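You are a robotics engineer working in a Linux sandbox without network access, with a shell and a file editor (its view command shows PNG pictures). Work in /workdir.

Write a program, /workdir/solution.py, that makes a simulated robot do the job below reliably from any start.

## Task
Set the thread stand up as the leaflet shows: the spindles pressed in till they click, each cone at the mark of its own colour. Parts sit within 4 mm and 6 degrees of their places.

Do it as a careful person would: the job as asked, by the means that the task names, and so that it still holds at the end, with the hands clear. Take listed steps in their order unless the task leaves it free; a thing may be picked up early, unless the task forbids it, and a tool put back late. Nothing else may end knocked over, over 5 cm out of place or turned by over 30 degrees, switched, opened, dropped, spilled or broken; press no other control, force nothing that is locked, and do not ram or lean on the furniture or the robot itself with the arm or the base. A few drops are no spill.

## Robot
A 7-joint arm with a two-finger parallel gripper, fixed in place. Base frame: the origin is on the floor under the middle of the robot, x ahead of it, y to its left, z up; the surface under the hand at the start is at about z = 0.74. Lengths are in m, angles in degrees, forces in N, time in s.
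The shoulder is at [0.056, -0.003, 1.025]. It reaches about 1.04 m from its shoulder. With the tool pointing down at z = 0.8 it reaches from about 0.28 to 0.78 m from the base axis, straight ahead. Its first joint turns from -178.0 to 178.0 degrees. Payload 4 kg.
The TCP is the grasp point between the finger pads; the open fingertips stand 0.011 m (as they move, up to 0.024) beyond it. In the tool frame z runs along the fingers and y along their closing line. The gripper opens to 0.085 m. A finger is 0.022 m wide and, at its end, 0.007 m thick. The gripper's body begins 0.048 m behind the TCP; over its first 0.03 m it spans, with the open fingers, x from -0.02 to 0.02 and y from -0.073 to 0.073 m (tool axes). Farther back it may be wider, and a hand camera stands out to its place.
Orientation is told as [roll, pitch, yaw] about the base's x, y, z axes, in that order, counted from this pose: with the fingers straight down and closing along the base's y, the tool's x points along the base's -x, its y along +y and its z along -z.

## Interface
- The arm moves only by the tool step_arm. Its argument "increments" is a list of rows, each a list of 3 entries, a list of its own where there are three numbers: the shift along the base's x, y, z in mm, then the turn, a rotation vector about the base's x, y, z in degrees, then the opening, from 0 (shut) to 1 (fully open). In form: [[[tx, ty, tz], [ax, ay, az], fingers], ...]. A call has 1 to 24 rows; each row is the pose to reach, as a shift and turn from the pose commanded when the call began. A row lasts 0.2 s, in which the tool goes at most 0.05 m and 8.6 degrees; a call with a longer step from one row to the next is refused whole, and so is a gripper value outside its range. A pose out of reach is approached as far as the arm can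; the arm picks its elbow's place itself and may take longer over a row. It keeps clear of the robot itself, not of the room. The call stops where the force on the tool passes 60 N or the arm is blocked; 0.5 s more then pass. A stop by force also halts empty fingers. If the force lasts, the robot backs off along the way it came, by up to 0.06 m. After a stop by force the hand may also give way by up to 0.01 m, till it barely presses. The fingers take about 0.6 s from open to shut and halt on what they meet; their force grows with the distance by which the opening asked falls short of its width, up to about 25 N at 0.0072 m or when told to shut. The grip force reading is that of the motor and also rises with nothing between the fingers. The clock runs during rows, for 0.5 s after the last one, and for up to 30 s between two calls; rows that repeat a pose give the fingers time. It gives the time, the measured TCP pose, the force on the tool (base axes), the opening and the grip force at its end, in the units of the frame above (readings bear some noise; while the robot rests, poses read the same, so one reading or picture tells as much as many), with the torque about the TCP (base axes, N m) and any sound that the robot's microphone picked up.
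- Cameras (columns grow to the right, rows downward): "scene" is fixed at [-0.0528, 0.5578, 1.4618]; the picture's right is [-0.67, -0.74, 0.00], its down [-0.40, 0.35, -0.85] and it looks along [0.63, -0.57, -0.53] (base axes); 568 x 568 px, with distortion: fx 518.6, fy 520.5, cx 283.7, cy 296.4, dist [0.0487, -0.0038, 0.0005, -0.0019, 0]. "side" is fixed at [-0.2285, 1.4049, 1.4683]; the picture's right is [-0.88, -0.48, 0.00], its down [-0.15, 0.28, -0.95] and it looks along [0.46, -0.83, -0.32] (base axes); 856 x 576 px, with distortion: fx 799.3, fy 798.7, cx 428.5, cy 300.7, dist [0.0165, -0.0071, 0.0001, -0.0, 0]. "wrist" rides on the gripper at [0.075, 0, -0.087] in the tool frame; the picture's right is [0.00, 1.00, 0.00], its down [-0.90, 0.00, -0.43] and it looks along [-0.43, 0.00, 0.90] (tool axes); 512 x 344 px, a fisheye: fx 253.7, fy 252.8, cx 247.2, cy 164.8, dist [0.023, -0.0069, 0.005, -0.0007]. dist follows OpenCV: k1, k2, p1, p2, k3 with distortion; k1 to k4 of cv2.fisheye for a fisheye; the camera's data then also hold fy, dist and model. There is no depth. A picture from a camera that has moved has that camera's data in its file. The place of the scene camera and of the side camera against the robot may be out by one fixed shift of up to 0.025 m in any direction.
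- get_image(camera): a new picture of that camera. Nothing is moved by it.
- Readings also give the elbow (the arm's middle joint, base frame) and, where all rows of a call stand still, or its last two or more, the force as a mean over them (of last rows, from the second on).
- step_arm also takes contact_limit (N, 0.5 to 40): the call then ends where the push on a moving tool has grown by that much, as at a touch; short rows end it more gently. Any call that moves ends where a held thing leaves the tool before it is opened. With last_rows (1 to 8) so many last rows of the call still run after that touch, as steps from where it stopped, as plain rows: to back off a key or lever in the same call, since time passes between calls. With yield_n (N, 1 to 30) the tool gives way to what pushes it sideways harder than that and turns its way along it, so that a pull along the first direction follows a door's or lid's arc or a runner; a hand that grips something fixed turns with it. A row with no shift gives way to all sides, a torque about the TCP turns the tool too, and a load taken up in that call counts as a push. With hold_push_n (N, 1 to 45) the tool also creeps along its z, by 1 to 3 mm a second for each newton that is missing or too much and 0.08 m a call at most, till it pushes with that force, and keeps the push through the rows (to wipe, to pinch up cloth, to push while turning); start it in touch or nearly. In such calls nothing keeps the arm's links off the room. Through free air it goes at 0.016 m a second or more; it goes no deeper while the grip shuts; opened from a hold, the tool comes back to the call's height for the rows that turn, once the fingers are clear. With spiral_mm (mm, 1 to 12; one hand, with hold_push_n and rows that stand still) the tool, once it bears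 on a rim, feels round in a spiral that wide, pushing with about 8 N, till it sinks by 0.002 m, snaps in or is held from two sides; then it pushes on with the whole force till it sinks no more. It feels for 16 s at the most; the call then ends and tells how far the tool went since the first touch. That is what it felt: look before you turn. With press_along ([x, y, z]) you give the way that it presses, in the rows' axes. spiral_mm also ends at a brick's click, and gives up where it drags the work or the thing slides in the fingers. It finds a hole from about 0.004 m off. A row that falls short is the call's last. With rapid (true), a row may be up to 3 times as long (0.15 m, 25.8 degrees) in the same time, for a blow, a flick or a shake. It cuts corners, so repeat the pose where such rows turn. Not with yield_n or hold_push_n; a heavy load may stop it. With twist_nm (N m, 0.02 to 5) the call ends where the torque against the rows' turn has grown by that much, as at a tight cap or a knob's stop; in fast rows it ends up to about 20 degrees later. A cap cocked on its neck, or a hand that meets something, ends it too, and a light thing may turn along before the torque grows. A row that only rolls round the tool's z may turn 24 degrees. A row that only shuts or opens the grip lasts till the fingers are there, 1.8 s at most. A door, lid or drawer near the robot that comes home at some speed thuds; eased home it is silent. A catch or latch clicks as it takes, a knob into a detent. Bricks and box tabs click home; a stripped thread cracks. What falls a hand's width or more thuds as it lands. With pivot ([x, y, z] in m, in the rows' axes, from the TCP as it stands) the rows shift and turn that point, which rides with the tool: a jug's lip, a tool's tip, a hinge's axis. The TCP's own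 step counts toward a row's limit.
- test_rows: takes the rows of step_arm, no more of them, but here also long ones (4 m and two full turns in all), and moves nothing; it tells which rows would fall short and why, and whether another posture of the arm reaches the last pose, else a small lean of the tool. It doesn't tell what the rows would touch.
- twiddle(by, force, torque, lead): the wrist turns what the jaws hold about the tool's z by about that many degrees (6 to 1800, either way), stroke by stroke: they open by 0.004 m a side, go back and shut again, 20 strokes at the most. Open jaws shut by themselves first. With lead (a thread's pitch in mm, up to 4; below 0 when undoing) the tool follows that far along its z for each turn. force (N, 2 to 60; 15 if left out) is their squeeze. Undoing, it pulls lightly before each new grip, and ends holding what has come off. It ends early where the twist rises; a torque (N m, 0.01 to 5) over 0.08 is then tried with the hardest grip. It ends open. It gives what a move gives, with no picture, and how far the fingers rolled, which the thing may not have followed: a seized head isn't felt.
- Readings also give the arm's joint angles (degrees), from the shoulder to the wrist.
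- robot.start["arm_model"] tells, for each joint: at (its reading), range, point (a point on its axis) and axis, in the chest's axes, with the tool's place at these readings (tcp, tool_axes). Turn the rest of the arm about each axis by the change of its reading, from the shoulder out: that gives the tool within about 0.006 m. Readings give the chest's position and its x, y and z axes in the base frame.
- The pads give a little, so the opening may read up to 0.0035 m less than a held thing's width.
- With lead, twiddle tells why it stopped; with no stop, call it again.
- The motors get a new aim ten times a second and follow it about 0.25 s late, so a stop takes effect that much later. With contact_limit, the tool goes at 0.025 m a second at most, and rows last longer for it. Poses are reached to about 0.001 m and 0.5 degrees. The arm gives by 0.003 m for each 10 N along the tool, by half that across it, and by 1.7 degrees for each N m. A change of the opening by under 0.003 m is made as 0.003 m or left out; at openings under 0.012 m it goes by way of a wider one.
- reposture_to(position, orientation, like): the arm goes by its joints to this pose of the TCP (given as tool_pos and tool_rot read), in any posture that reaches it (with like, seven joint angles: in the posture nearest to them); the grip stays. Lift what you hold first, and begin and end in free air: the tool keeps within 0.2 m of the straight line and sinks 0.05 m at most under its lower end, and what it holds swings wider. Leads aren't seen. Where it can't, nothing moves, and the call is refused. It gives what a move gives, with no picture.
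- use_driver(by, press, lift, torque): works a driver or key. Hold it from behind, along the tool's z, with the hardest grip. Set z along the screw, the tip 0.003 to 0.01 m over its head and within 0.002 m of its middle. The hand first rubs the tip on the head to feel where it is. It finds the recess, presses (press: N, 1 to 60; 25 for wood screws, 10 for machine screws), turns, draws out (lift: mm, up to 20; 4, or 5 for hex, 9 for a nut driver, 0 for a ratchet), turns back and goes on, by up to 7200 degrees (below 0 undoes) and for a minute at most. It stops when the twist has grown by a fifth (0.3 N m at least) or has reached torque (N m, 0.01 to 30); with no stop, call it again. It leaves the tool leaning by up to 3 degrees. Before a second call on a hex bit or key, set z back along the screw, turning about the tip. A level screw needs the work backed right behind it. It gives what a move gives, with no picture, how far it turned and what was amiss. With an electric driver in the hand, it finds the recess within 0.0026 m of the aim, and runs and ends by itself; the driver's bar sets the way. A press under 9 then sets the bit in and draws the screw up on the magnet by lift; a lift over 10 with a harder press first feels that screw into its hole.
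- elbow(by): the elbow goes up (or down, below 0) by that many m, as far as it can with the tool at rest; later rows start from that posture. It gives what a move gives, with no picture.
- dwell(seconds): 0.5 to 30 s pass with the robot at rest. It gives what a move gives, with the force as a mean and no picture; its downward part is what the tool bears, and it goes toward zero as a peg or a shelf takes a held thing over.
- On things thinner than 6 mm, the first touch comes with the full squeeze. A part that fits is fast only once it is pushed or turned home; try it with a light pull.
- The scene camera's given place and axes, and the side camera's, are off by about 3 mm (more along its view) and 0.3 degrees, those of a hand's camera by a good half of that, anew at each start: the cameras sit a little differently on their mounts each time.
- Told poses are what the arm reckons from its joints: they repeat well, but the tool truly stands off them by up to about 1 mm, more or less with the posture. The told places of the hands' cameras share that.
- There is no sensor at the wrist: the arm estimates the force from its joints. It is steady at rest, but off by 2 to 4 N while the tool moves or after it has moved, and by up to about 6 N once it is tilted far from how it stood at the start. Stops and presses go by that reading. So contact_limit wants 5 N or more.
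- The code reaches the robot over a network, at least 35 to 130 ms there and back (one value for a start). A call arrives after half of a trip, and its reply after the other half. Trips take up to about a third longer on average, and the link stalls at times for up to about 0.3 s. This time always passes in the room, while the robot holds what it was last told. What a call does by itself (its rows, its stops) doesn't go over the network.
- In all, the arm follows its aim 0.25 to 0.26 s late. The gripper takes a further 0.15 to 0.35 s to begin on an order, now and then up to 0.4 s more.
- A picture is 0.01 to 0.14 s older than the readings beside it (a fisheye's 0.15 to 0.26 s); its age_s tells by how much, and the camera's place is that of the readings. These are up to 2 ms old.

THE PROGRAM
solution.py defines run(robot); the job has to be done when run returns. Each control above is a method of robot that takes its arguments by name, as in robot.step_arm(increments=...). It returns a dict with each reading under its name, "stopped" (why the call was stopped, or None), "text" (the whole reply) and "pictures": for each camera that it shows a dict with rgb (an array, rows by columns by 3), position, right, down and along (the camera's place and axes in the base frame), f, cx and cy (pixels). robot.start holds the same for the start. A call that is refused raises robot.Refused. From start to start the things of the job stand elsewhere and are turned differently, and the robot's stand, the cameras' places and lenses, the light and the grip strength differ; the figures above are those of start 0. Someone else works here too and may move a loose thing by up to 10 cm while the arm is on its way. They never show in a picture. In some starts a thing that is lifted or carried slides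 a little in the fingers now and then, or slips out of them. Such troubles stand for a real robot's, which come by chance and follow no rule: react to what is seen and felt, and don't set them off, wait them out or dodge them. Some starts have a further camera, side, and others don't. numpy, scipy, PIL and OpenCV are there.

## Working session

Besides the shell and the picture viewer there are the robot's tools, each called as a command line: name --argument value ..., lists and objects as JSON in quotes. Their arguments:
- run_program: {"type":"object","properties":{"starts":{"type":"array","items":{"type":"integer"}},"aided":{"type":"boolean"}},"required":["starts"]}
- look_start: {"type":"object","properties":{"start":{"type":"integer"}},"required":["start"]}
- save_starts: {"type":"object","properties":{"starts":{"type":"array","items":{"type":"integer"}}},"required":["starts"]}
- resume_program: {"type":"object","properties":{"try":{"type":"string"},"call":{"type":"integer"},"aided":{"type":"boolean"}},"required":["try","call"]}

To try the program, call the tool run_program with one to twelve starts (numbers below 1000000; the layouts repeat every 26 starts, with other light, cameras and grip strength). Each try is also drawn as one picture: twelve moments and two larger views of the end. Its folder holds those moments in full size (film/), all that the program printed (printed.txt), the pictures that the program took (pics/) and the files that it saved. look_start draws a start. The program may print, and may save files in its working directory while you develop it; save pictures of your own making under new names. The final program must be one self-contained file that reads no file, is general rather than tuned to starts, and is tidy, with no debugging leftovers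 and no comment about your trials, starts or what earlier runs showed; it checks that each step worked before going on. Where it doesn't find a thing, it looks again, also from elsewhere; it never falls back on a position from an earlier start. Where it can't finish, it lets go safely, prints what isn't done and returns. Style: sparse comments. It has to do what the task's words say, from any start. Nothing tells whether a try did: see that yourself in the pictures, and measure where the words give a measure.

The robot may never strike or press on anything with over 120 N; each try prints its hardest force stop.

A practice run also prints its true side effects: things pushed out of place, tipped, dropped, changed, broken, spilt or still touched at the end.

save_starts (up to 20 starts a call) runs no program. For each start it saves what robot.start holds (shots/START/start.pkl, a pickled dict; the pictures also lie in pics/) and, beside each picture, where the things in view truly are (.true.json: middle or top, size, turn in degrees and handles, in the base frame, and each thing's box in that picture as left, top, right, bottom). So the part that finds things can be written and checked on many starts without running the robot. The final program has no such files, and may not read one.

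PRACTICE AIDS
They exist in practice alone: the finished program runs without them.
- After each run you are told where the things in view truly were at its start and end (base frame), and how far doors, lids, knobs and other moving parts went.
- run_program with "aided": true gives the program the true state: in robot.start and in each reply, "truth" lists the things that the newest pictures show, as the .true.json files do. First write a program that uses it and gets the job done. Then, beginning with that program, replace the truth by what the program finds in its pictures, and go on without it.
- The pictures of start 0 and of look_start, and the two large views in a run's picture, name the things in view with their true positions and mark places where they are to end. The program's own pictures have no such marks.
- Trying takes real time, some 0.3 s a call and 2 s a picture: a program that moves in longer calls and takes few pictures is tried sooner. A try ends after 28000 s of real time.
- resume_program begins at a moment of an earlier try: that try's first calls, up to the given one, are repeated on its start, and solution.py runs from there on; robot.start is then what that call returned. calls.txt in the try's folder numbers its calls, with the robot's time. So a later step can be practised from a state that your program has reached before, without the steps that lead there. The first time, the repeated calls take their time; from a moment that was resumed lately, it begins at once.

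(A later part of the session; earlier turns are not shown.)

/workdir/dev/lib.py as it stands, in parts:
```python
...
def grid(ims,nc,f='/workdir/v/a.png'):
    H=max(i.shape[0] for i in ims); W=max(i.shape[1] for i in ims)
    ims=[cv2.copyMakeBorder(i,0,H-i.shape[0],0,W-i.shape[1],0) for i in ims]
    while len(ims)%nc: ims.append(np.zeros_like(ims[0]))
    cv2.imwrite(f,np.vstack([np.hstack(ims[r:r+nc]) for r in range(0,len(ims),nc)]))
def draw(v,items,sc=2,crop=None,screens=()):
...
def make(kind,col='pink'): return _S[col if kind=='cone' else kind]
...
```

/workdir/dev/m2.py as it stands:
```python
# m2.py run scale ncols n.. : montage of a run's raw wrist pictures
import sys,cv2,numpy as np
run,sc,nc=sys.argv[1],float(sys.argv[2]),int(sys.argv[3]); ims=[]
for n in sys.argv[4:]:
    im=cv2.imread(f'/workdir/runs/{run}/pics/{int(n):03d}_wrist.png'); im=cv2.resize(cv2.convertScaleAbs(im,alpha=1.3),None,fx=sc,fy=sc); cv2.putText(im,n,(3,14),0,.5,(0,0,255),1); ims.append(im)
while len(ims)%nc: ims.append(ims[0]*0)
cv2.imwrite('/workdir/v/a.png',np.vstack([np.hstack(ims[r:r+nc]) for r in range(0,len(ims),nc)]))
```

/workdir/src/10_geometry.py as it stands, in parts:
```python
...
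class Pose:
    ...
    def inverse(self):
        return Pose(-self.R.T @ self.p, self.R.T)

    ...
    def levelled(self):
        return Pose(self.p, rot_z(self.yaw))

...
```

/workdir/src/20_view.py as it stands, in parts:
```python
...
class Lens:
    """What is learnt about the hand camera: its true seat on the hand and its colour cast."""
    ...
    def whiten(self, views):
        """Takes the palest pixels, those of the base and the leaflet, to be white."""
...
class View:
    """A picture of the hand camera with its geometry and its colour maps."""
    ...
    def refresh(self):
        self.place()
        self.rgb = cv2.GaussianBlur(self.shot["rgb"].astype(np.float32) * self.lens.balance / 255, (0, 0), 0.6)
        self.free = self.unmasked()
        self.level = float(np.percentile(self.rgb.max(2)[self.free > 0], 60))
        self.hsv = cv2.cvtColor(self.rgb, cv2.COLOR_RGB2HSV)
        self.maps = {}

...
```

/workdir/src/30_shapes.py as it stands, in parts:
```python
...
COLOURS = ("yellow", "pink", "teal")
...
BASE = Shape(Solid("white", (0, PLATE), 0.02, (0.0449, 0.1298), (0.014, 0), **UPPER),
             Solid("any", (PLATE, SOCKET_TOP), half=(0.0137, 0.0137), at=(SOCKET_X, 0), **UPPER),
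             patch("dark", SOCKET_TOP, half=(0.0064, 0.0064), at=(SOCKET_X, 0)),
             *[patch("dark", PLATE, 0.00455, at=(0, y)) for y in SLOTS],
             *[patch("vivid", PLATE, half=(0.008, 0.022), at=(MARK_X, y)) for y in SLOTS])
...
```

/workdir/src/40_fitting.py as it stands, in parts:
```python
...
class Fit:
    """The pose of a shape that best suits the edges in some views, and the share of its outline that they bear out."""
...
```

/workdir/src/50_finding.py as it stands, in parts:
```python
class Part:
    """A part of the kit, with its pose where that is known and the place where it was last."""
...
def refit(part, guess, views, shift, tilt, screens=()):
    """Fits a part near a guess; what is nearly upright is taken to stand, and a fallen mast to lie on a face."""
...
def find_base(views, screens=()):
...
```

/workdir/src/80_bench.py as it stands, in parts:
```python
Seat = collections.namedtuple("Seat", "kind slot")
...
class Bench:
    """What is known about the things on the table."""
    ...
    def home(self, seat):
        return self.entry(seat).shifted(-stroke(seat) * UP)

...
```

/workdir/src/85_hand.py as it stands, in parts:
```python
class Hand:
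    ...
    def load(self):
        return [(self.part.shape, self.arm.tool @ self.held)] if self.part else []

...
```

```bash
cd /workdir && cat src/90_job.py
```

```text
HOVER = 0.025


class Job:
    def __init__(self, robot):
        self.bench = Bench()
        self.hand = Hand(robot, self.bench)
        self.arm, self.misses = self.hand.arm, 0
        self.hitches = Setback, robot.Refused, ValueError, cv2.error

    def lost(self):
        return [part for part in self.bench.parts if not part.pose and part is not self.hand.part]

    def look_from(self, tools):
        return [self.hand.look() for tool in tools if self.hand.go(tool)]

    def survey(self, radius):
        """Pictures of the whole table from above."""
        if not self.bench.base and self.arm.tool.p[2] < TABLE + 0.32:
            self.arm.move(self.arm.aim.at_height(TABLE + 0.34))
        bearings = sorted((-62, -42, -22, 0, 20, 40), reverse=azimuth(self.arm.tool.p) > -10)
        return self.look_from([Pose(SHOULDER + rot_z(b) @ [radius, 0, 0], tool_rotation(b + 15, 12)).at_height(TABLE + 0.33)
                               for b in bearings])

    def look_over(self, place):
        """Nearer pictures of one patch of the table."""
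        point, views = np.array([*place[:2], TABLE]), []
        distances = (0.34,) if any(part.kind == "mast" for part in self.lost()) else (0.21, 0.27, 0.34)
        for aside, lean in ((-0.06, 15), (0, 0), (0.06, 15)):
            spot = point + rot_z(azimuth(point)) @ [0, aside, 0]
            tools = (aimed_at(spot, azimuth(point) + 20, lean + more, d) for d in distances for more in (0, 15, 30, -15))
            if any(self.hand.go(tool) for tool in tools):
                views.append(self.hand.look())
        return views

    def find_stand(self):
        """Finds the stand, wherever it is now, and gives the pictures taken for that."""
        views, bench = [], self.bench
        for radius in (0.46, 0.36, 0.54):
            views += self.survey(radius)
            if views and not bench.base:
                self.arm.lens.whiten(views)
            if bench.base and bench.track_base(views, self.hand.load()):
                return views
            base = find_base(views, self.hand.load())
            if base and not bench.base:
                bench.unpack(base, views)
            if base:
                bench.move_base(base)
                return views
        raise Missing("the stand is nowhere to be seen")

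    def calibrate(self, views):
        """Finds the camera's true seat on the hand from how the stand looks in these views."""
        fit = Fit(BASE, self.bench.base, views, (0.004, 0.004, 0.0005), (0.1, 0.1, 1), lens=self.arm.lens, rounds=4)
        self.bench.move_base(fit.pose.levelled())
        for view in views:
            view.refresh()

    def get_bearings(self):
        bench = self.bench
        self.arm.fingers(FULL_GAP)
        views = self.find_stand()
        self.calibrate(views)
        bench.leaflet = find_leaflet(bench.base, views)
        bench.detect(views, self.lost(), fallen=False)
        hole = bench.base @ (PLATE * UP)
        stances = (20, 0, 0.16), (20, 35, 0.1), (20, 0, 0.08), (95, 10, 0.08), (170, -25, 0.09), (170, 0, 0.15)
        near = self.look_from([aimed_at(hole, azimuth(hole) + turned, lean, distance) for turned, lean, distance in stances])
        self.calibrate(views + near)
        for part in bench.parts:
            part.pose = None
        bench.detect(views + near[:1], self.lost())
        for part in self.lost():
            with contextlib.suppress(Setback):
                self.search(part)
        bench.note_outset(views + near[:1])

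    def search(self, part):
        """Looks for a lost part or its like: where it was last, then over the whole table, then patch by patch."""
        if part.pose:
            return
        self.arm.fingers(FULL_GAP)
        patches = [np.array([x, y]) for y in np.arange(-0.55 - 0.1 * (self.misses % 2), 0.5, 0.2) for x in (0.3, 0.48, 0.68)]
        if part.hint is None:
            part.hint = next((other.middle for other in self.bench.parts if other.kind == part.kind and other.pose), None)
        if part.hint is not None:
            patches = [part.hint, None] + sorted(patches, key=lambda patch: norm(patch - part.hint[:2]))
        for place in patches + [None]:
            views = self.find_stand() if place is None else self.look_over(place)
            self.bench.detect(views, self.lost())
            if part.pose:
                return
            if place is not None and place is part.hint and not self.bench.doubts(part, place):
                self.bench.voids.append((part.name, place))
        self.misses, self.bench.backdrop, self.bench.voids = self.misses + 1, [], []
        raise Missing(f"the {part.name} is nowhere to be seen")

    def plan_grasp(self, part, seat, rise):
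        """A grasp that leads straight to the seat or, failing that, to a spot where the part can be taken anew."""
        bench, things = self.bench, self.bench.things(but=part)
        sequels = (lambda held: placement(part, held, bench.home(seat), stroke(seat) + HOVER, things)[0],
                   lambda held: parking(part, held, bench.base, things)[0])
        # the racks are known only roughly, so at need the hand feels its way down beside them
        certain = [thing for thing in things if thing not in bench.racks]
        for obstacles, onward in itertools.product((things, certain), sequels):
            grasp = choose_grasp(part, rise, obstacles, onward)
            if grasp:
                return grasp
        part.cramped += 1
        way = part.cramped > 1 and not part.rod and not bench.in_line(part, seat) and way_out(part, things)
        if way:
            self.hand.drag(*way)
        bench.forget(part)
        raise Setback(f"the {part.name} cannot be gripped where it is")

    def sight(self, part, grasp, views, shift, tilt):
        """Measures a part again; gives the grasp moved along with it."""
        before = part.pose
        fit = self.bench.track(part, before, views, shift, tilt)
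        unseen = not part.pose or (fit.by_view[-1] < 0.08 and fit.lengths[-1] > 60)
        if unseen or (part.rod and self.bench.taken(part.shape, part.pose, but=part)):
            part.pose = None
            self.bench.voids.append((part.name, part.hint))
            raise Setback(f"the {part.name} is not where it was seen")
        return grasp._replace(pose=part.pose @ before.inverse() @ grasp.pose)

    def pick(self, part, seat):
        hand, arm = self.hand, self.arm
        rise = self.bench.entry(seat).p[2] + HOVER - part.pose.p[2] if self.bench.in_line(part, seat) else 0
        for _ in range(4):
            planned = self.plan_grasp(part, seat, rise)
            arm.fingers(planned.opening)
            tool = planned.pose @ planned.held.inverse()
            lift = headroom(part.shape, planned.pose, tool, rise) * UP
            views = hand.peek(tool.shifted(lift))
            if not hand.go_above(tool, lift[2]):
                part.shunned.append(tool)
                self.bench.forget(part)
                raise Setback(f"there is no way to the {part.name}")
            views.append(hand.look())
            grasp = self.sight(part, planned, views, 0.004, 3 if part.pose.tilt < 10 else 6)
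            change = planned.pose.inverse() @ grasp.pose
            if norm(change @ part.shape.middle - part.shape.middle) < 0.006 and norm(rotvec(change.R)) < 0.1:
                break
        tool = grasp.pose @ grasp.held.inverse()
        hand.move(tool.shifted(lift))
        part.shunned.append(tool)
        lying = part.pose.tilt > 45
        short = hand.lower(tool.p[2] - 0.004 * (lying and part.rod), 8)
        if arm.tool.p[2] - tool.p[2] > (0.009 if lying else 0.004):
            raise Setback(f"the way down to the {part.name} is blocked")
        if lying and (arm.stopped or short > 0.002):
            hand.move(arm.aim.shifted(0.002 * UP))
        grasp = self.sight(part, grasp, views + [hand.look()], 0.0015, 1.5)
        tool = grasp.pose @ grasp.held.inverse()
        amiss = (tool.p - arm.tool.p) * (1, 1, part.kind == "pad")
        if norm(amiss) > 0.0012:
            hand.move(arm.aim.shifted(amiss))
        hand.take(part, grasp)
        hand.lift(lift[2])
        part.shunned.pop()

    def park(self):
        """Sets the carried part down on the bare table."""
        hand, part = self.hand, self.hand.part
        _, tool = parking(part, hand.held, self.bench.base, self.bench.things())
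        if not hand.go_above(tool, 0.04):
            raise Setback(f"there is no way to set the {part.name} down")
        hand.look()
        hand.lower(tool.p[2] - 0.003)
        hand.release()
        if part.kind == "guide":
            self.bench.forget(part)

    def make_room(self, part, other):
        """Sets another part, which lies against this one, down a little way off."""
        hand, arm, bench, height = self.hand, self.arm, self.bench, other.middle[2]
        self.pick(other, next(seat for seat in self.open_seats() if other in bench.suited(seat)))
        drop = (arm.tool @ hand.held @ other.shape.middle)[2] - height
        goals = [arm.aim.shifted(rot_z(toward) @ [0.035, 0, 0]) for toward in range(0, 360, 30)]
        goal = max(goals, key=lambda goal: min(hand.room(goal.shifted(-share * drop * UP)) for share in (0, 0.5, 1)))
        bench.forget(part)
        hand.move(goal, step=0.015)
        hand.lower(goal.p[2] - drop - 0.003)
        hand.release()
        bench.forget(other)

    def insert(self, seat):
        """Brings the carried part over its seat and lowers it in; False if it needs a new grip for that."""
        hand, arm, bench, depth = self.hand, self.arm, self.bench, stroke(seat)

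        def tool(height):
            return tool_for(hand.held, bench.entry(seat).shifted(height * UP), spin)

        for _ in range(5):
            _, way = placement(hand.part, hand.held, bench.home(seat), depth + HOVER, bench.things())
            if not way:
                return False
            (spin, drop), views = way, []
            if not hand.go_above(tool(drop - depth), HOVER + depth - drop):
                raise Setback(f"there is no way to the place of the {bench.describe(seat)}")
            for height in (0.006, 0.004):
                views.append(hand.look())
                if not bench.track_base(views, hand.load()):
                    self.find_stand()
                    break
                if norm(rotvec(tool(0).R @ arm.tool.R.T)) > 0.12:
                    break
                hand.move(tool(height), step=0.01)
            else:
                top, bottom = tool(0).p[2], tool(drop - depth).p[2]
                if self.thread(top, bottom) if seat.kind == "pad" else self.sink(seat, bottom):
                    return True
                hand.move(arm.aim.at_height(tool(HOVER).p[2]), step=0.015)
        raise Setback(f"the {bench.describe(seat)} does not go in")

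    def thread(self, top, bottom):
        """Works a pad onto its spindle; one that bears on the tip tilts in the fingers, away from where it has to go."""
        hand, arm = self.hand, self.arm
        pad = arm.tool @ hand.held
        for depth in (0.003, 0.005, 0.008, 0.013):
            aside = -0.0008 * unit(pad.axis * (1, 1, 0)) * (pad.tilt > 6 and depth < 0.01)
            hand.move(arm.aim.shifted(aside).at_height(top - depth), step=0.002)
            hand.look()
            pad = arm.tool @ hand.held
            if pad.tilt > 22:
                return False
        if pad.p[2] > self.bench.base.p[2] + LEVELS["pad"].entry - 0.007:
            return False
        hand.lower(bottom, 10)
        return True

    def sink(self, seat, height):
        """Lowers a part from the mouth of its seat, feeling for the way in if it bears on the rim."""
        hand, arm = self.hand, self.arm
        arm.clicked = False
        if seat.kind in ("mast", "guide"):
            return self.peck(height)
        if hand.lower(height - 0.002) > 0.007:
            arm.feel_down(10, 4)
            if hand.lower(height - 0.002) > 0.007 and not arm.clicked:
                return False
        if seat.kind == "spindle" and not arm.clicked:
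            arm.move(arm.aim.shifted(-0.008 * UP), contact_limit=20)
        return True

    def peck(self, height):
        """Tries spots around the aim one by one, as the mast would only swing along with a rubbing search."""
        hand, mouth = self.hand, self.arm.aim
        for spot in [mouth] + [mouth.shifted(rot_z(toward) @ [0.002, 0, 0]) for toward in (0, 180, 90, 270)]:
            if spot is not mouth:
                hand.move(self.arm.aim.at_height(mouth.p[2]))
                hand.move(spot)
            if hand.lower(height - 0.003) < 0.014:
                return True
        return False

    def measure(self, part, seat):
        """Looks how a part that was let go sits in its seat; twice if need be, as it may still be sliding down."""
        bench, left = self.bench, part.pose
        if part.kind == "spindle" and self.arm.clicked:
            part.pose = bench.home(seat)
            return
        for _ in range(2):
            views = [self.hand.look()] + self.hand.peek(self.arm.aim)
            bench.track_base(views)
            bench.track(part, Pose(bench.home(seat).p, align(left.axis, UP) @ left.R), views, 0.002, 2)
            if not part.pose:
                bench.track(part, left, views, 0.008, 8)
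            if bench.seated(part, seat):
                return

    def mount(self, part, seat):
        hand, arm, bench = self.hand, self.arm, self.bench
        arm.clicked = False
        if not bench.seated(part, seat):
            self.pick(part, seat)
            if not self.insert(seat):
                self.park()
                return
            hand.release(stroke(seat) + HOVER)
            self.measure(part, seat)
        if bench.in_line(part, seat):
            top = part.pose @ (part.shape.height * UP)
            if part.kind == "spindle" and not arm.clicked:
                hand.press(top, (20, 32, 45))
                self.measure(part, seat)
                if not arm.clicked and part.tries < 3:
                    raise Setback(f"the {bench.describe(seat)} did not click")
            elif part.kind == "guide" and not bench.seated(part, seat):
                hand.press(top, (12,))
                self.measure(part, seat)
        if not bench.seated(part, seat):
            raise Setback(f"the {bench.describe(seat)} does not sit right")
        bench.mounted[seat] = part

    def open_seats(self):
        return [seat for seat in SEATS if seat not in self.bench.mounted]

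    def urgency(self, part, seat):
        """First what is in its seat or lies on the stand, then what gave least trouble, then the nearest part."""
        bench = self.bench
        return (not bench.in_line(part, seat), part.tries - 3 * bench.on_stand(part.middle),
                round(norm(part.pose.p - bench.base.p), 3), -norm(part.pose.p - bench.home(seat).p))

    def mount_next(self, kind):
        bench = self.bench
        if self.hand.part:
            self.park()
        for part in self.lost():
            if part.kind == kind:
                self.search(part)
        pairs = [(part, seat) for seat in self.open_seats() if seat.kind == kind for part in bench.suited(seat)]
        part, seat = min(pairs, key=lambda pair: self.urgency(*pair))
        part.tries += 1
        awkward = part.cramped + len(part.shunned) > 1 or (part.rod and part.pose.tilt > 45)
        other = awkward and part.tries % 2 == 0 and bench.against(part)
        if other:
            self.make_room(part, other)
        else:
            self.mount(part, seat)

    def inspect(self):
        """Looks at the finished stand from the front, and frees the seats whose parts are not in them."""
        bench = self.bench
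        self.arm.fingers(FULL_GAP)
        spots = [bench.base @ [0, y, 0.15] for y in (-0.06, 0.06, 0)]
        views = self.look_from([aimed_at(spot, azimuth(spot) + 15, 35, 0.24) for spot in spots])
        bench.track_base(views)
        for seat in SEATS:
            if views and seat.kind in ("cone", "guide"):
                part = bench.mounted[seat]
                bench.track(part, part.pose, views, 0.002, 2)
                if not bench.seated(part, seat):
                    bench.vacate(seat)
        if Seat("guide", None) not in bench.mounted:
            bench.vacate(Seat("mast", None))

    def assemble(self):
        """Takes the leaflet's steps in order, trying each again after a setback."""
        self.get_bearings()
        spare = collections.Counter({kind: 22 for kind in LEVELS})
        while self.open_seats():
            kind = self.open_seats()[0].kind
            spare[kind] -= 1
            try:
                self.mount_next(kind)
            except self.hitches as hitch:
                spare[kind] -= 6 * isinstance(hitch, Missing)
                if spare[kind] <= 0:
                    raise
                print(f"Trying again: {hitch}.")
                self.hand.withdraw()
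            if not self.open_seats():
                self.inspect()
            if spare[kind] < 0:
                return

    def let_go(self):
        """Sets down what is still carried and takes the hand clear."""
        with contextlib.suppress(*self.hitches):
            self.hand.withdraw()
            if self.hand.part:
                self.park()
        if self.hand.part:
            self.hand.lower(TABLE + 0.02)
            self.hand.release()
        self.hand.withdraw()


def run(robot):
    job = Job(robot)
    try:
        job.assemble()
    except job.hitches as hitch:
        print(f"Giving up: {hitch}.")
    job.let_go()
    undone = [job.bench.describe(seat) for seat in job.open_seats()]
    print("Not done: " + ", ".join(undone) + "." if undone else "The thread stand is set up.")
```

```bash
cd /workdir && python3 dev/m2.py 031_start332 0.62 5 588 590 612 614 629 634 635 637 641 643 645 648 650 654 656 658 662 664 667 670 674 676 681 683 684 686 689 691 693 698 700 702; cat runs/031_start332/printed.txt | tail -30; sed -n 535,720p runs/031_start332/calls.txt | cut -c1-200
```

```text
Trying again: the holder is not where it was seen.
Trying again: the mast slipped from the fingers.
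Trying again: there is no way to the place of the mast.
Trying again: the mast is not where it was seen.
Trying again: there is no way to set the mast down.
Trying again: the mast does not sit right.
Trying again: the guide is not where it was seen.
Trying again: the guide does not sit right.
The thread stand is set up.
535 927.0 s get_image
536 928.5 s step_arm
537 928.6 s get_image
538 929.7 s step_arm
539 931.0 s step_arm
540 932.0 s step_arm
541 933.0 s step_arm
542 934.3 s step_arm
543 935.7 s step_arm
544 936.9 s step_arm
545 937.9 s step_arm
546 938.9 s step_arm
547 940.1 s step_arm
548 941.2 s step_arm
549 942.4 s step_arm
550 943.5 s step_arm
551 944.7 s step_arm
552 945.8 s step_arm
553 946.8 s step_arm
554 947.9 s step_arm
555 949.2 s step_arm
556 950.3 s step_arm
557 951.6 s step_arm
558 952.7 s step_arm
559 952.8 s get_image
560 954.5 s step_arm
561 954.6 s get_image
562 955.7 s step_arm
563 957.0 s step_arm
564 958.2 s step_arm
565 959.2 s step_arm
566 960.2 s step_arm
567 961.7 s step_arm
568 962.9 s step_arm
569 963.9 s step_arm
570 964.9 s step_arm
571 966.4 s step_arm
572 968.3 s step_arm
573 969.7 s step_arm
574 971.6 s step_arm
575 971.7 s get_image
576 974.7 s reposture_to
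577 977.1 s reposture_to
578 979.5 s reposture_to
579 980.5 s step_arm
580 980.6 s get_image
581 980.9 s get_image
582 982.1 s step_arm
583 982.2 s get_image
584 984.2 s step_arm
585 987.5 s reposture_to
586 990.7 s reposture_to
587 990.9 s get_image
588 992.3 s step_arm
589 992.5 s get_image
590 993.9 s step_arm
591 994.0 s get_image
592 1000.7 s step_arm
593 1003.4 s reposture_to
594 1003.5 s get_image
595 1004.8 s step_arm
596 1005.0 s get_image
597 1006.9 s step_arm
598 1008.5 s step_arm
599 1010.4 s reposture_to
600 1010.5 s get_image
601 1012.0 s step_arm
602 1012.1 s get_image
603 1013.6 s step_arm
604 1013.7 s get_image
605 1023.3 s step_arm
606 1026.1 s reposture_to
607 1026.2 s get_image
608 1027.5 s step_arm
609 1027.6 s get_image
610 1029.0 s step_arm
611 1031.8 s step_arm
612 1032.0 s get_image
613 1033.8 s step_arm
614 1035.5 s step_arm
615 1035.8 s get_image
616 1039.3 s reposture_to
617 1043.2 s reposture_to
618 1045.0 s reposture_to
619 1045.1 s get_image
620 1046.7 s step_arm
621 1046.8 s get_image
622 1048.2 s step_arm
623 1050.0 s step_arm
624 1051.4 s step_arm
625 1052.8 s step_arm
626 1053.0 s get_image
627 1054.2 s step_arm
628 1054.3 s get_image
629 1055.3 s get_image
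630 1056.6 s step_arm
631 1056.7 s get_image
632 1059.3 s step_arm
633 1062.0 s reposture_to
634 1062.1 s get_image
635 1063.5 s step_arm
636 1063.6 s get_image
637 1065.1 s step_arm
638 1065.2 s get_image
639 1096.2 s step_arm
640 1098.8 s reposture_to
641 1101.8 s reposture_to
642 1101.9 s get_image
643 1103.6 s reposture_to
644 1103.7 s get_image
645 1104.9 s step_arm
646 1105.1 s get_image
```

View /workdir/v/a.png

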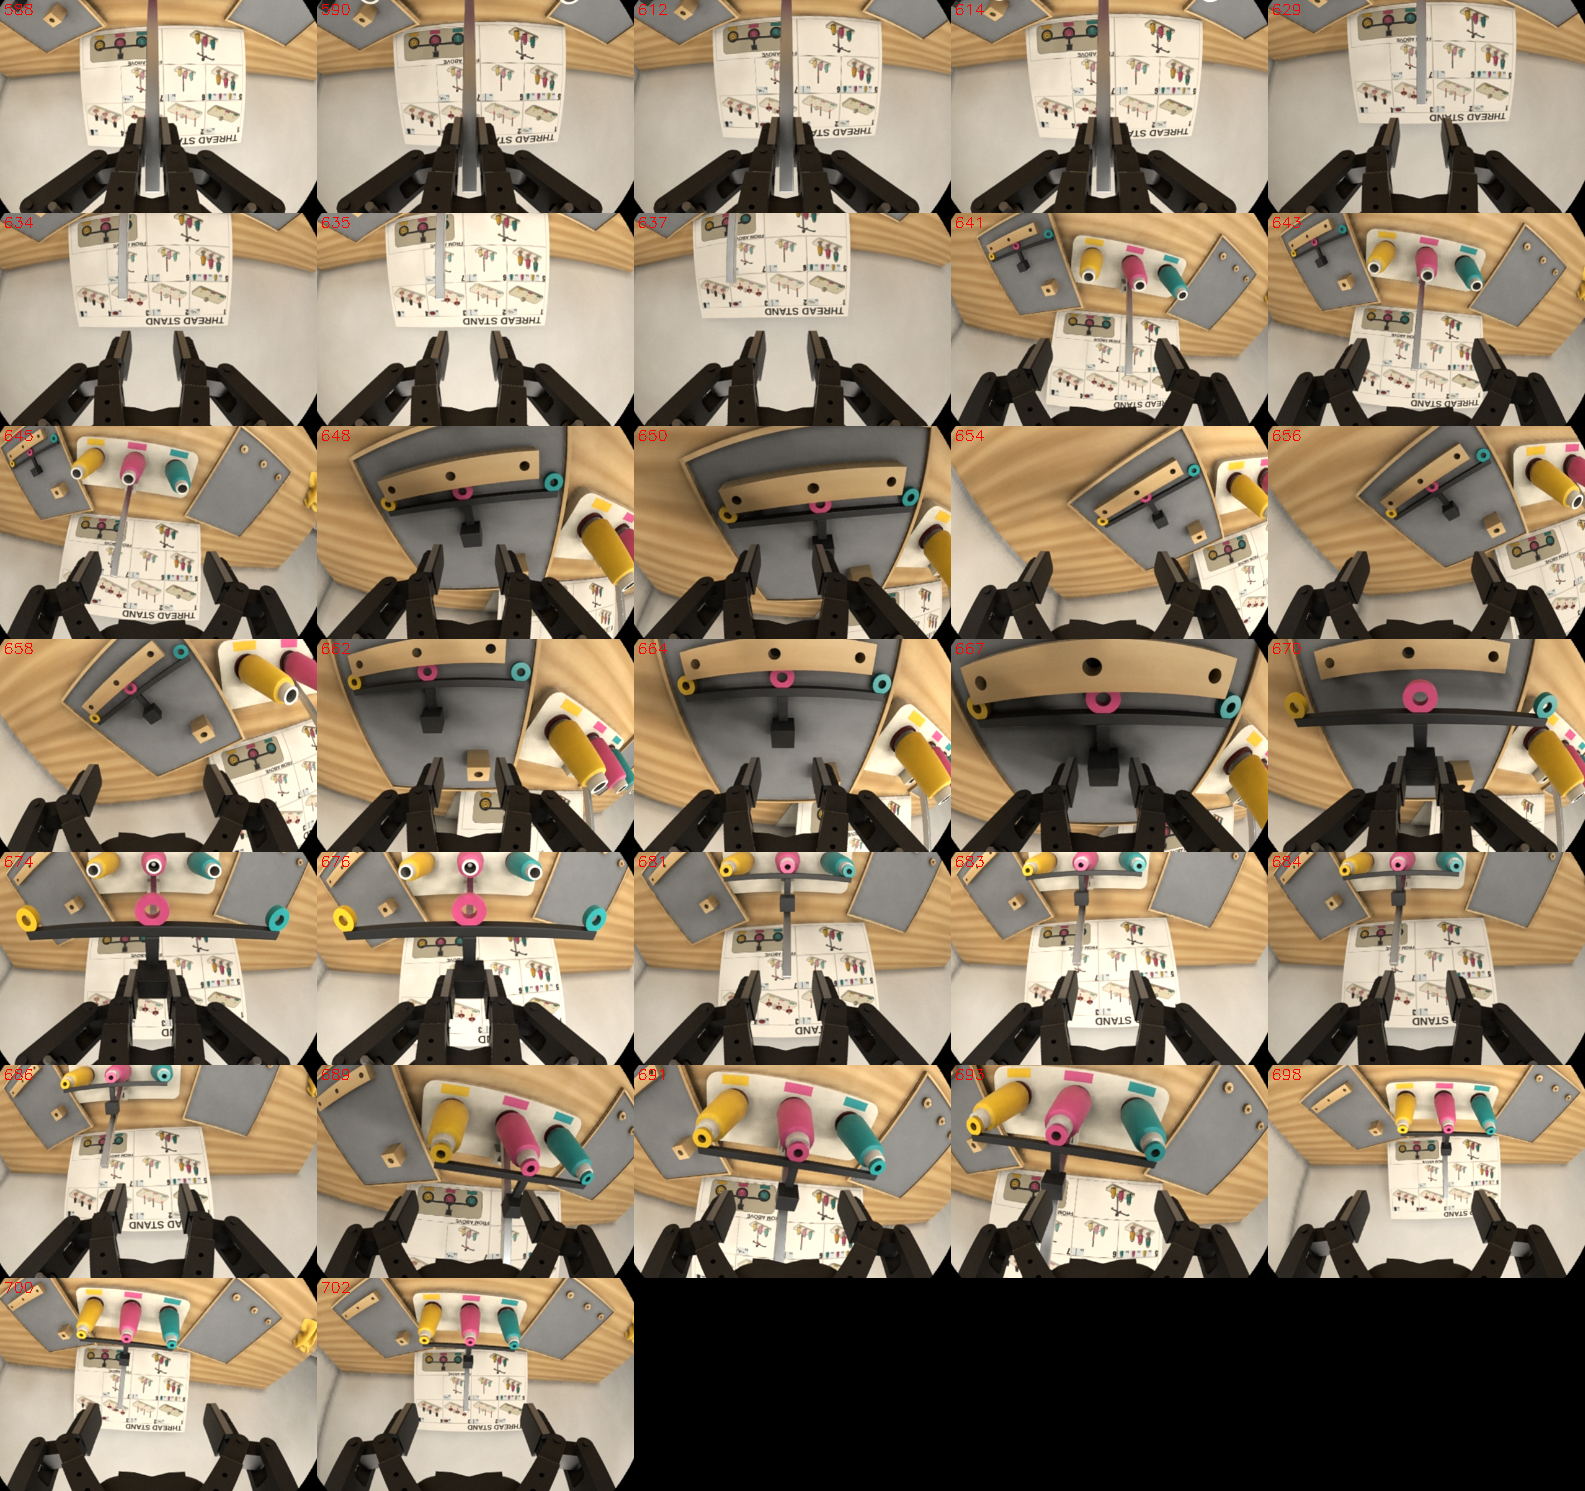

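```bash
cd /workdir && cat dev/lib.py; cat runs/031_start332/pics/700_wrist.json; ls runs/031_start332 runs/031_start332/film | head -40; sed -n 646,720p runs/031_start332/calls.txt | tr '\n' ';'
```

```text
import glob,pickle,sys,os,time
for _f in sorted(glob.glob('/workdir/src/*.py')): exec(compile(open(_f).read(),_f,'exec'))
np.set_printoptions(precision=2,suppress=True,linewidth=170)
def rpy(r): return Rotation.from_euler('xyz',r,degrees=True).as_matrix()@TOOL_DOWN
def loadv(f,lens):
    p=pickle.load(open(f,'rb')); v=View(p,lens,Pose(p['tool_pos'],rpy(p['tool_rot'])),p.get('gap',0.085)); v.name=os.path.basename(f)[:-4]; v.truth=[t for t in (p.get('truth') or []) if 'centre' in t]; return v
def startv(i,lens):
    s=pickle.load(open(f'/workdir/shots/{i}/start.pkl','rb')); return View(s['pictures']['wrist'],lens,Pose(s['tool_pos'],rpy(s['tool_rot'])),s['finger_gap'])
def img(v,sc=1): 
    return cv2.resize(np.clip(v.rgb/v.level*170,0,255).astype(np.uint8)[...,::-1].copy(),None,fx=sc,fy=sc,interpolation=cv2.INTER_CUBIC)
def grid(ims,nc,f='/workdir/v/a.png'):
    H=max(i.shape[0] for i in ims); W=max(i.shape[1] for i in ims)
    ims=[cv2.copyMakeBorder(i,0,H-i.shape[0],0,W-i.shape[1],0) for i in ims]
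    while len(ims)%nc: ims.append(np.zeros_like(ims[0]))
    cv2.imwrite(f,np.vstack([np.hstack(ims[r:r+nc]) for r in range(0,len(ims),nc)]))
def draw(v,items,sc=2,crop=None,screens=()):
    im=img(v,sc); U=[]
    for sh,po in items:
        P,uv,ac,ln,pa=outline(sh,po,v,screens); U.append(uv)
        for q,p in zip(uv,pa): cv2.circle(im,tuple(np.round(((q+0.5)*sc-0.5)*16).astype(int)),12,(255,0,0) if p=='crease' else (0,255,0),-1,cv2.LINE_AA,4)
    if crop:
        U=np.vstack(U); c=((U.min(0)+U.max(0))/2*sc).astype(int) if len(U) else np.array([256,172])*sc; w,h=crop
        x=int(np.clip(c[0]-w//2,0,im.shape[1]-w)); y=int(np.clip(c[1]-h//2,0,im.shape[0]-h)); im=im[y:y+h,x:x+w].copy()
    cv2.putText(im,getattr(v,'name',''),(3,14),0,0.5,(0,0,255),1)
    return im
def lens_for(st):
    L=Lens(); d=pickle.load(open('/workdir/dev/lens.pk','rb'))[st]; L.mount,L.balance=d[0].copy(),d[1].copy(); return L,Pose(*d[2])
NAMES={'spool spindle':'spindle','felt pad':'pad','cone holder':'holder','guide mast':'mast','thread guide':'guide','pink thread cone':'cone','teal thread cone':'cone','yellow thread cone':'cone'}
HEIGHT=dict(spindle=.094,pad=.006,holder=.045,mast=.25,guide=.024,cone=.108)
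def tpose(t):
    k=NAMES[t['name']]; R=rot_z(t.get('yaw',0)+90); p=np.array(t['centre'],float)-[0,0,HEIGHT[k]/2]
    if k=='guide': p=p+R@[0.0285,0,0]
    return Pose(p,R)
STARTS=(0,1,2,3,4,5,9,14)
KINDS=['spindle']*3+['pad']*3+['holder']*3+['cone']*3+['mast','guide']
def grasp_cases(kind,sts=STARTS,tags='abc'):
    for st in sts:
        L,b=lens_for(st)
        for f in sorted(glob.glob(f'/workdir/runs/007_start{st}/??_?c.pkl')):
            n=int(os.path.basename(f)[:2])
            if KINDS[n]!=kind: continue
            V=[loadv(f[:-5]+t+'.pkl',L) for t in tags]; c=loadv(f,L); 
            T=[t for t in c.truth if NAMES.get(t['name'])==kind]
            if not T: continue
            t=min(T,key=lambda t:norm(np.array(t['centre'])[:2]-c.tool.p[:2]))
            if t.get('tilt',0)>3: continue
            for v in V: v.name=f'{st}/'+v.name
            yield [t['name'].split()[0] if kind=='cone' else 'pink',tpose(t),V,L]
_S={'base':BASE,'spindle':SPINDLE,'pad':PAD,'holder':HOLDER,'mast':MAST,'guide':guide_shape(COLOURS),**{c:cone_shape(c) for c in COLOURS}}
def make(kind,col='pink'): return _S[col if kind=='cone' else kind]
def _P(x): return None if x is None else Pose(*x)
def rv(run,n,lens=None):
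    """view n of a run made with dev/debug.py"""
    d=pickle.load(open(f'/workdir/runs/{run}/v{n:03d}.pkl','rb'))
    if lens is None: lens=Lens(); lens.mount,lens.balance=d['mount'].copy(),d['balance'].copy()
    v=View(d,lens,Pose(d['tool_pos'],d['tool_R']),d['gap']); v.name=f'v{n:03d}'; v.truth=d['truth']; return v
def bench_of(v):
    d=v.shot; B=Bench(); B.base,B.leaflet,B.colours=_P(d['base']),_P(d['leaflet']),COLOURS
    for k,c,p in d['parts']: P=Part(k,make(k,c),c); P.pose=_P(p); B.parts.append(P)
    B.mounted={Seat(*s):B.parts[i] for s,i in d['mounted'].items()}; return B
def items_of(v):
    B=bench_of(v); it=B.things(); h=v.shot['held']
    if h: it.append((B.parts[h[0]].shape,v.tool@_P(h[1])))
    return it
{"position": [0.3702, -0.0868, 1.1159], "right": [-0.1848, 0.9828, -0.0061], "down": [0.4827, 0.0962, 0.8705], "along": [0.856, 0.1579, -0.4922], "f": 253.7, "cx": 247.2, "cy": 164.8, "fy": 252.8, "dist": [0.023, -0.0069, 0.005, -0.0007], "model": "fisheye", "age_s": 0.217}runs/031_start332:
calls.txt
film
film.png
pics
printed.txt
solution.py

runs/031_start332/film:
00_0s.png
01_53s.png
02_89s.png
03_144s.png
04_179s.png
05_261s.png
06_339s.png
07_486s.png
08_601s.png
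09_743s.png
10_1023s.png
11_1105s.png
646 1105.1 s get_image;
```

```bash
cd /workdir && cat dev/debug.py; cat dev/x_drop.py
```

```text
# ---- debug wrapper ----
import pickle, sys, time, traceback
_NAMES={'spool spindle':'spindle','felt pad':'pad','cone holder':'holder','guide mast':'mast','thread guide':'guide','pink thread cone':'pink cone','teal thread cone':'teal cone','yellow thread cone':'yellow cone'}
class _D: cap=1300; truth=[]; n=0; calls=0; job=None; clock=0; log=None; short=[]
def _f(v,k=1000,d=1): return ','.join(f'{x*k:.{d}f}' for x in np.atleast_1d(v))
def _log(*a): print(*a,file=_D.log)
def _mid(part,pose): return pose@(np.array([-0.0285,0,0.012]) if part.kind=='guide' else part.shape.middle)
def _err(part,pose):
    if pose is None: return 'None'
    T=[t for t in _D.truth if _NAMES.get(t['name'])==part.name]; m=_mid(part,pose)
    s=f'at {_f(m)} tilt {pose.tilt:.1f}'+(f' yaw {pose.yaw:.1f}' if not part.round else '')+(f' head {heading(pose.axis):.0f}' if pose.tilt>10 else '')
    if not T: return s
    t=min(T,key=lambda t:norm(np.array(t['centre'])-m))
    return s+f" ERR {_f(m-t['centre'])} truetilt {t.get('tilt')}"+(f" trueyaw {t['yaw']+90}" if not part.round else '')
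def _wrap(cls,name,after=None,before=None):
    old=getattr(cls,name)
    def new(self,*a,**k):
        if before: before(self,*a,**k)
        r=old(self,*a,**k)
        if after: after(self,r,*a,**k)
        return r
    setattr(cls,name,new)
class _Robot:
    def __init__(s,r): s.r=r; s.start=r.start; s.Refused=r.Refused
    def __getattr__(s,n):
        f=getattr(s.r,n)
        def call(**k):
            _D.calls+=1
            if _D.clock>_D.cap: raise KeyboardInterrupt
            try: L=f(**k)
            except s.r.Refused as e: _log('      REFUSED',n,str(e)[:200]); raise
            if n=='get_image':
                T=L.get('truth') or []; _D.truth=[t for t in (T['things'] if isinstance(T,dict) else T) if 'centre' in t]
            else:
                _D.clock=L['clock']; o={a:b for a,b in k.items() if a not in('increments','position','orientation','like')}
                ex={a:b for a,b in L.items() if a in('heard','the tool went since the first touch') or 'out of reach' in a}
                _log(f"      #{_D.calls} t{L['clock']:.0f} {n[:4]} {_f(L['tool_pos'])} r {_f(L['tool_rot'],1,0)} F {_f(L['ft_force'],1,0)} gap {L['finger_gap']*1e3:.1f}",o or '',ex or '',(L['stopped'] or '')[:70],('dq '+_f(np.abs(np.array(L['joint angles'])-k['like']).max(),1,0)) if 'like' in k else '')
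            return L
        return call
def _pp(p): return None if p is None else (p.p,p.R)
def _saw(arm,v):
    _D.n+=1; J=_D.job; B=J.bench; H=J.hand
    d=dict(v.shot); d.update(tool_pos=v.tool.p,tool_R=v.tool.R,gap=v.gap,truth=_D.truth,mount=arm.lens.mount.copy(),balance=arm.lens.balance,J=arm.joints,base=_pp(B.base),leaflet=_pp(B.leaflet),
        parts=[(p.kind,p.colour,_pp(p.pose)) for p in B.parts],mounted={tuple(s):B.parts.index(p) for s,p in B.mounted.items()},held=H.part and (B.parts.index(H.part),_pp(H.held),_pp(H.gripped),(H.gripped.inverse()@H.pivot)[2]))
    pickle.dump(d,open(f'v{_D.n:03d}.pkl','wb')); _log(f'    pic v{_D.n:03d} #{_D.calls}')
_wrap(Arm,'look',_saw)
_wrap(Bench,'track',lambda s,f,part,*a:_log('  track',part.name,f'proof {f.proof:.2f} by',_f(f.by_view,1,2),'len',_f(f.lengths,1,0),_err(part,f.pose),'' if part.pose else 'LOST'))
_wrap(Bench,'track_base',lambda s,r,*a:_log('  base',r,_f(s.base.p),f'{s.base.yaw:.2f}',f'sup {_D.fit.support:.2f} len',_f(_D.fit.lengths,1,0)))
_wrap(Job,'thread',lambda s,r,t,b:_log(' thread',r,f'short {(s.arm.tool.p[2]-b)*1e3:.1f}'),lambda s,t,b:_log(' sink from base',_f(s.bench.base.p)))
_wrap(Fit,'__init__',lambda s,*a,**k:setattr(_D,'fit',s))
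_wrap(Bench,'detect',lambda s,r,views,lost,fallen=True:fallen and [_log('  detect',p.name,_err(p,p.pose)) for p in lost])
_wrap(Hand,'see_load',lambda s,r,v:_log('  load',r,f'sup {_D.fit.support:.2f}','foot moved',_f(s.held.p-s.gripped.p),_err(s.part,v.tool@s.held),'foot',_f((v.tool@s.held).p)))
_wrap(Hand,'go',lambda s,r,goal,*a:r or _log('  go failed',_f(goal.p),f'room {s.room(goal)*1e3:.0f}'))
_wrap(Job,'calibrate',lambda s,r,v:_log('calib',len(v),_f(s.arm.lens.mount),'base',_f(s.bench.base.p),f'{s.bench.base.yaw:.2f} sup {_D.fit.support:.2f}',s.bench.leaflet and _f(s.bench.leaflet.p)))
_wrap(Job,'plan_grasp',lambda s,g,part,*a:_log(' plan',part.name,'lean',g.lean,'h',g.height,'open',g.opening,_err(part,part.pose)))
_wrap(Job,'mount',lambda s,r,part,seat:_log(' done',seat,seat in s.bench.mounted,'clicked',s.arm.clicked),lambda s,part,seat:_log('== mount',part.name,tuple(seat),'try',part.tries,'t',_D.clock,'call',_D.calls))
_wrap(Job,'sink',lambda s,r,seat,h:_log(' sink',r,f'short {(s.arm.tool.p[2]-h)*1e3:.1f}'),lambda s,seat,h:_log(' sink from entry',_f(s.bench.entry(seat).p)))
for _n in ('park','search','inspect','let_go'): _wrap(Job,_n,None,lambda s,*a,_n=_n:(_log('==',_n,*[p.name for p in a],'call',_D.calls),_D.short.append(_n) if _n in('park','search') else 0))
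_wrap(Hand,'press',None,lambda s,*a:(_log(' press'),_D.short.append('press')))
_wrap(Arm,'feel_down',None,lambda s,*a:_D.short.append('spiral'))
_wrap(Job,'__init__',lambda s,*a:setattr(_D,'job',s))
Setback.__init__=lambda s,m:(Exception.__init__(s,m),_log('!! SETBACK',m,'call',_D.calls))[0]
_run=run
def run(robot):
    _D.log=open('log.txt','w',buffering=1); t0=time.process_time()
    try: _run(_Robot(robot))
    except (Exception,KeyboardInterrupt): traceback.print_exc(file=_D.log); print(traceback.format_exc()[-600:])
    print('t',_D.clock,'pics',_D.n,'cpu',round(time.process_time()-t0),dict(collections.Counter(_D.short)))

def _resumed(job,r):
    B=job.bench
    if job.arm.robot.start['clock']>5:
        for seat in SEATS:
            for p in B.suited(seat):
                if B.seated(p,seat): B.mounted[seat]=p; break
        B.racks=[r for r in B.racks if BASE.distance(B.base.inverse()@r[1].p)>0.01]
        _log('resumed with',[tuple(s) for s in B.mounted])
_wrap(Job,'get_bearings',_resumed)
_wrap(Hand,'drag',None,lambda s,tool,shift:(_log(' drag',_f(tool.p),_f(shift)),_D.short.append('drag')))
_wrap(Job,'make_room',None,lambda s,p,o:(_log('== make room',p.name,o.name),_D.short.append('room')))

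_D.cap=2600; _leg=Hand.leg; _DROPS=['spindle','pad','holder','cone','mast','guide']; _skip={}
def _dleg(s,goal,joints):
    if s.part and s.part.kind in _DROPS and norm((goal.p-s.arm.aim.p)[:2])>0.08:
        rng=np.random.default_rng(int(abs(s.arm.tool.p.sum())*1e5)); k=s.part.kind
        _skip[k]=_skip.get(k,rng.integers(1,4) if k not in('mast','guide') else 1)-1
        if _skip[k]<=0:
            _DROPS.remove(k); q=s.arm.joints+rng.uniform(.1,.9)*(joints-s.arm.joints); _leg(s,tool_at(q),q)
            _log('!! TEST DROP',k,_f(s.arm.tool.p)); _D.short.append('testdrop'); s.arm.fingers(GRIPS[k].width+.012); s.arm.fingers(0); s.look()
    return _leg(s,goal,joints)
Hand.leg=_dleg
```

```bash
cd /workdir && cat >> dev/lib.py <<'EOF'
import json
def rawv(run,n,lens,gap=0.085):
    """view from a run's own picture file"""
    d=json.load(open(f'/workdir/runs/{run}/pics/{n:03d}_wrist.json')); d['rgb']=cv2.imread(f'/workdir/runs/{run}/pics/{n:03d}_wrist.png')[...,::-1].copy()
    r=pickle.load(open('/workdir/runs/027_start262/v001.pkl','rb')); cam=lambda d:Pose(d['position'],np.array([d['right'],d['down'],d['along']]).T)
    tool=cam(d)@(Pose(r['tool_pos'],r['tool_R']).inverse()@cam(r)).inverse()
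    v=View(d,lens,tool,gap); v.name=str(n); return v
def raw_numbers(run): return sorted(int(os.path.basename(f).split('_')[0]) for f in glob.glob(f'/workdir/runs/{run}/pics/*_wrist.png'))
def raw_lens(run):
    L=Lens(); V=[rawv(run,n,L) for n in raw_numbers(run)[1:13]]; L.whiten(V[:6]); b=find_base(V[:6])
    for vs in (V[:6],V):
        b=Fit(BASE,b,vs,(0.004,0.004,0.0005),(0.1,0.1,1),lens=L,rounds=4).pose.levelled()
        for v in vs: v.refresh()
    return L,b
EOF
cat > dev/t70.py <<'EOF'
exec(open('/workdir/dev/lib.py').read())
run='031_start332'; L,b=raw_lens(run); print(L.mount*1e3,b.p,b.yaw)
B=Bench(); B.base=b; B.colours=COLOURS
cones=[(make('cone',c),B.home(Seat('cone',i))) for i,c in enumerate(COLOURS)]
ims=[]
def show(kind,ns,gap,guess=None,sh=0.002,ti=2):
    V=[rawv(run,n,L,gap) for n in ns]; P=Part(kind,make(kind)); g=guess or B.home(Seat(kind,None))
    f=refit(P,g,V,sh,ti,cones); print(kind,ns,'proof %.2f'%f.proof,f.by_view,f.lengths,(f.pose.p-g.p)*1e3,'tilt %.1f'%f.pose.tilt)
    ims.extend(draw(v,[(P.shape,f.pose)],1,screens=cones) for v in V)
show('mast',[629,634],0.036); show('mast',[635,637],0.036); show('mast',[641,643,645],0.085,sh=.003)
show('guide',[681,683],0.044); show('guide',[689,691,693],0.085,sh=.003); show('guide',[698,700,702],0.085)
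grid(ims,3)
EOF
python3 dev/t70.py
```

```text
[ 1.05 -1.18 -1.29 -3.06  0.29  0.68] [ 0.61 -0.1   0.74] -0.11677580375954688
mast [629, 634] proof 0.22 [0.4  0.16] [407.87 342.39] [1.69 1.53 3.53] tilt 0.7
mast [635, 637] proof 0.10 [0.21 0.06] [327.83 271.73] [3.23 3.33 0.24] tilt 0.8
mast [641, 643, 645] proof 0.25 [0.13 0.63 0.18] [343.11 330.53 331.85] [-3.5   4.02 -0.9 ] tilt 3.8
guide [681, 683] proof 0.01 [0.02 0.  ] [1469.21 1326.15] [-3.29 -0.46 -2.69] tilt 0.1
guide [689, 691, 693] proof 0.00 [0. 0. 0.] [ 0.   42.69  0.  ] [-0.12  0.05  0.03] tilt 0.0
guide [698, 700, 702] proof 0.01 [0.01 0.01 0.02] [680.96 710.14 702.5 ] [1.39 1.55 4.76] tilt 4.0
```

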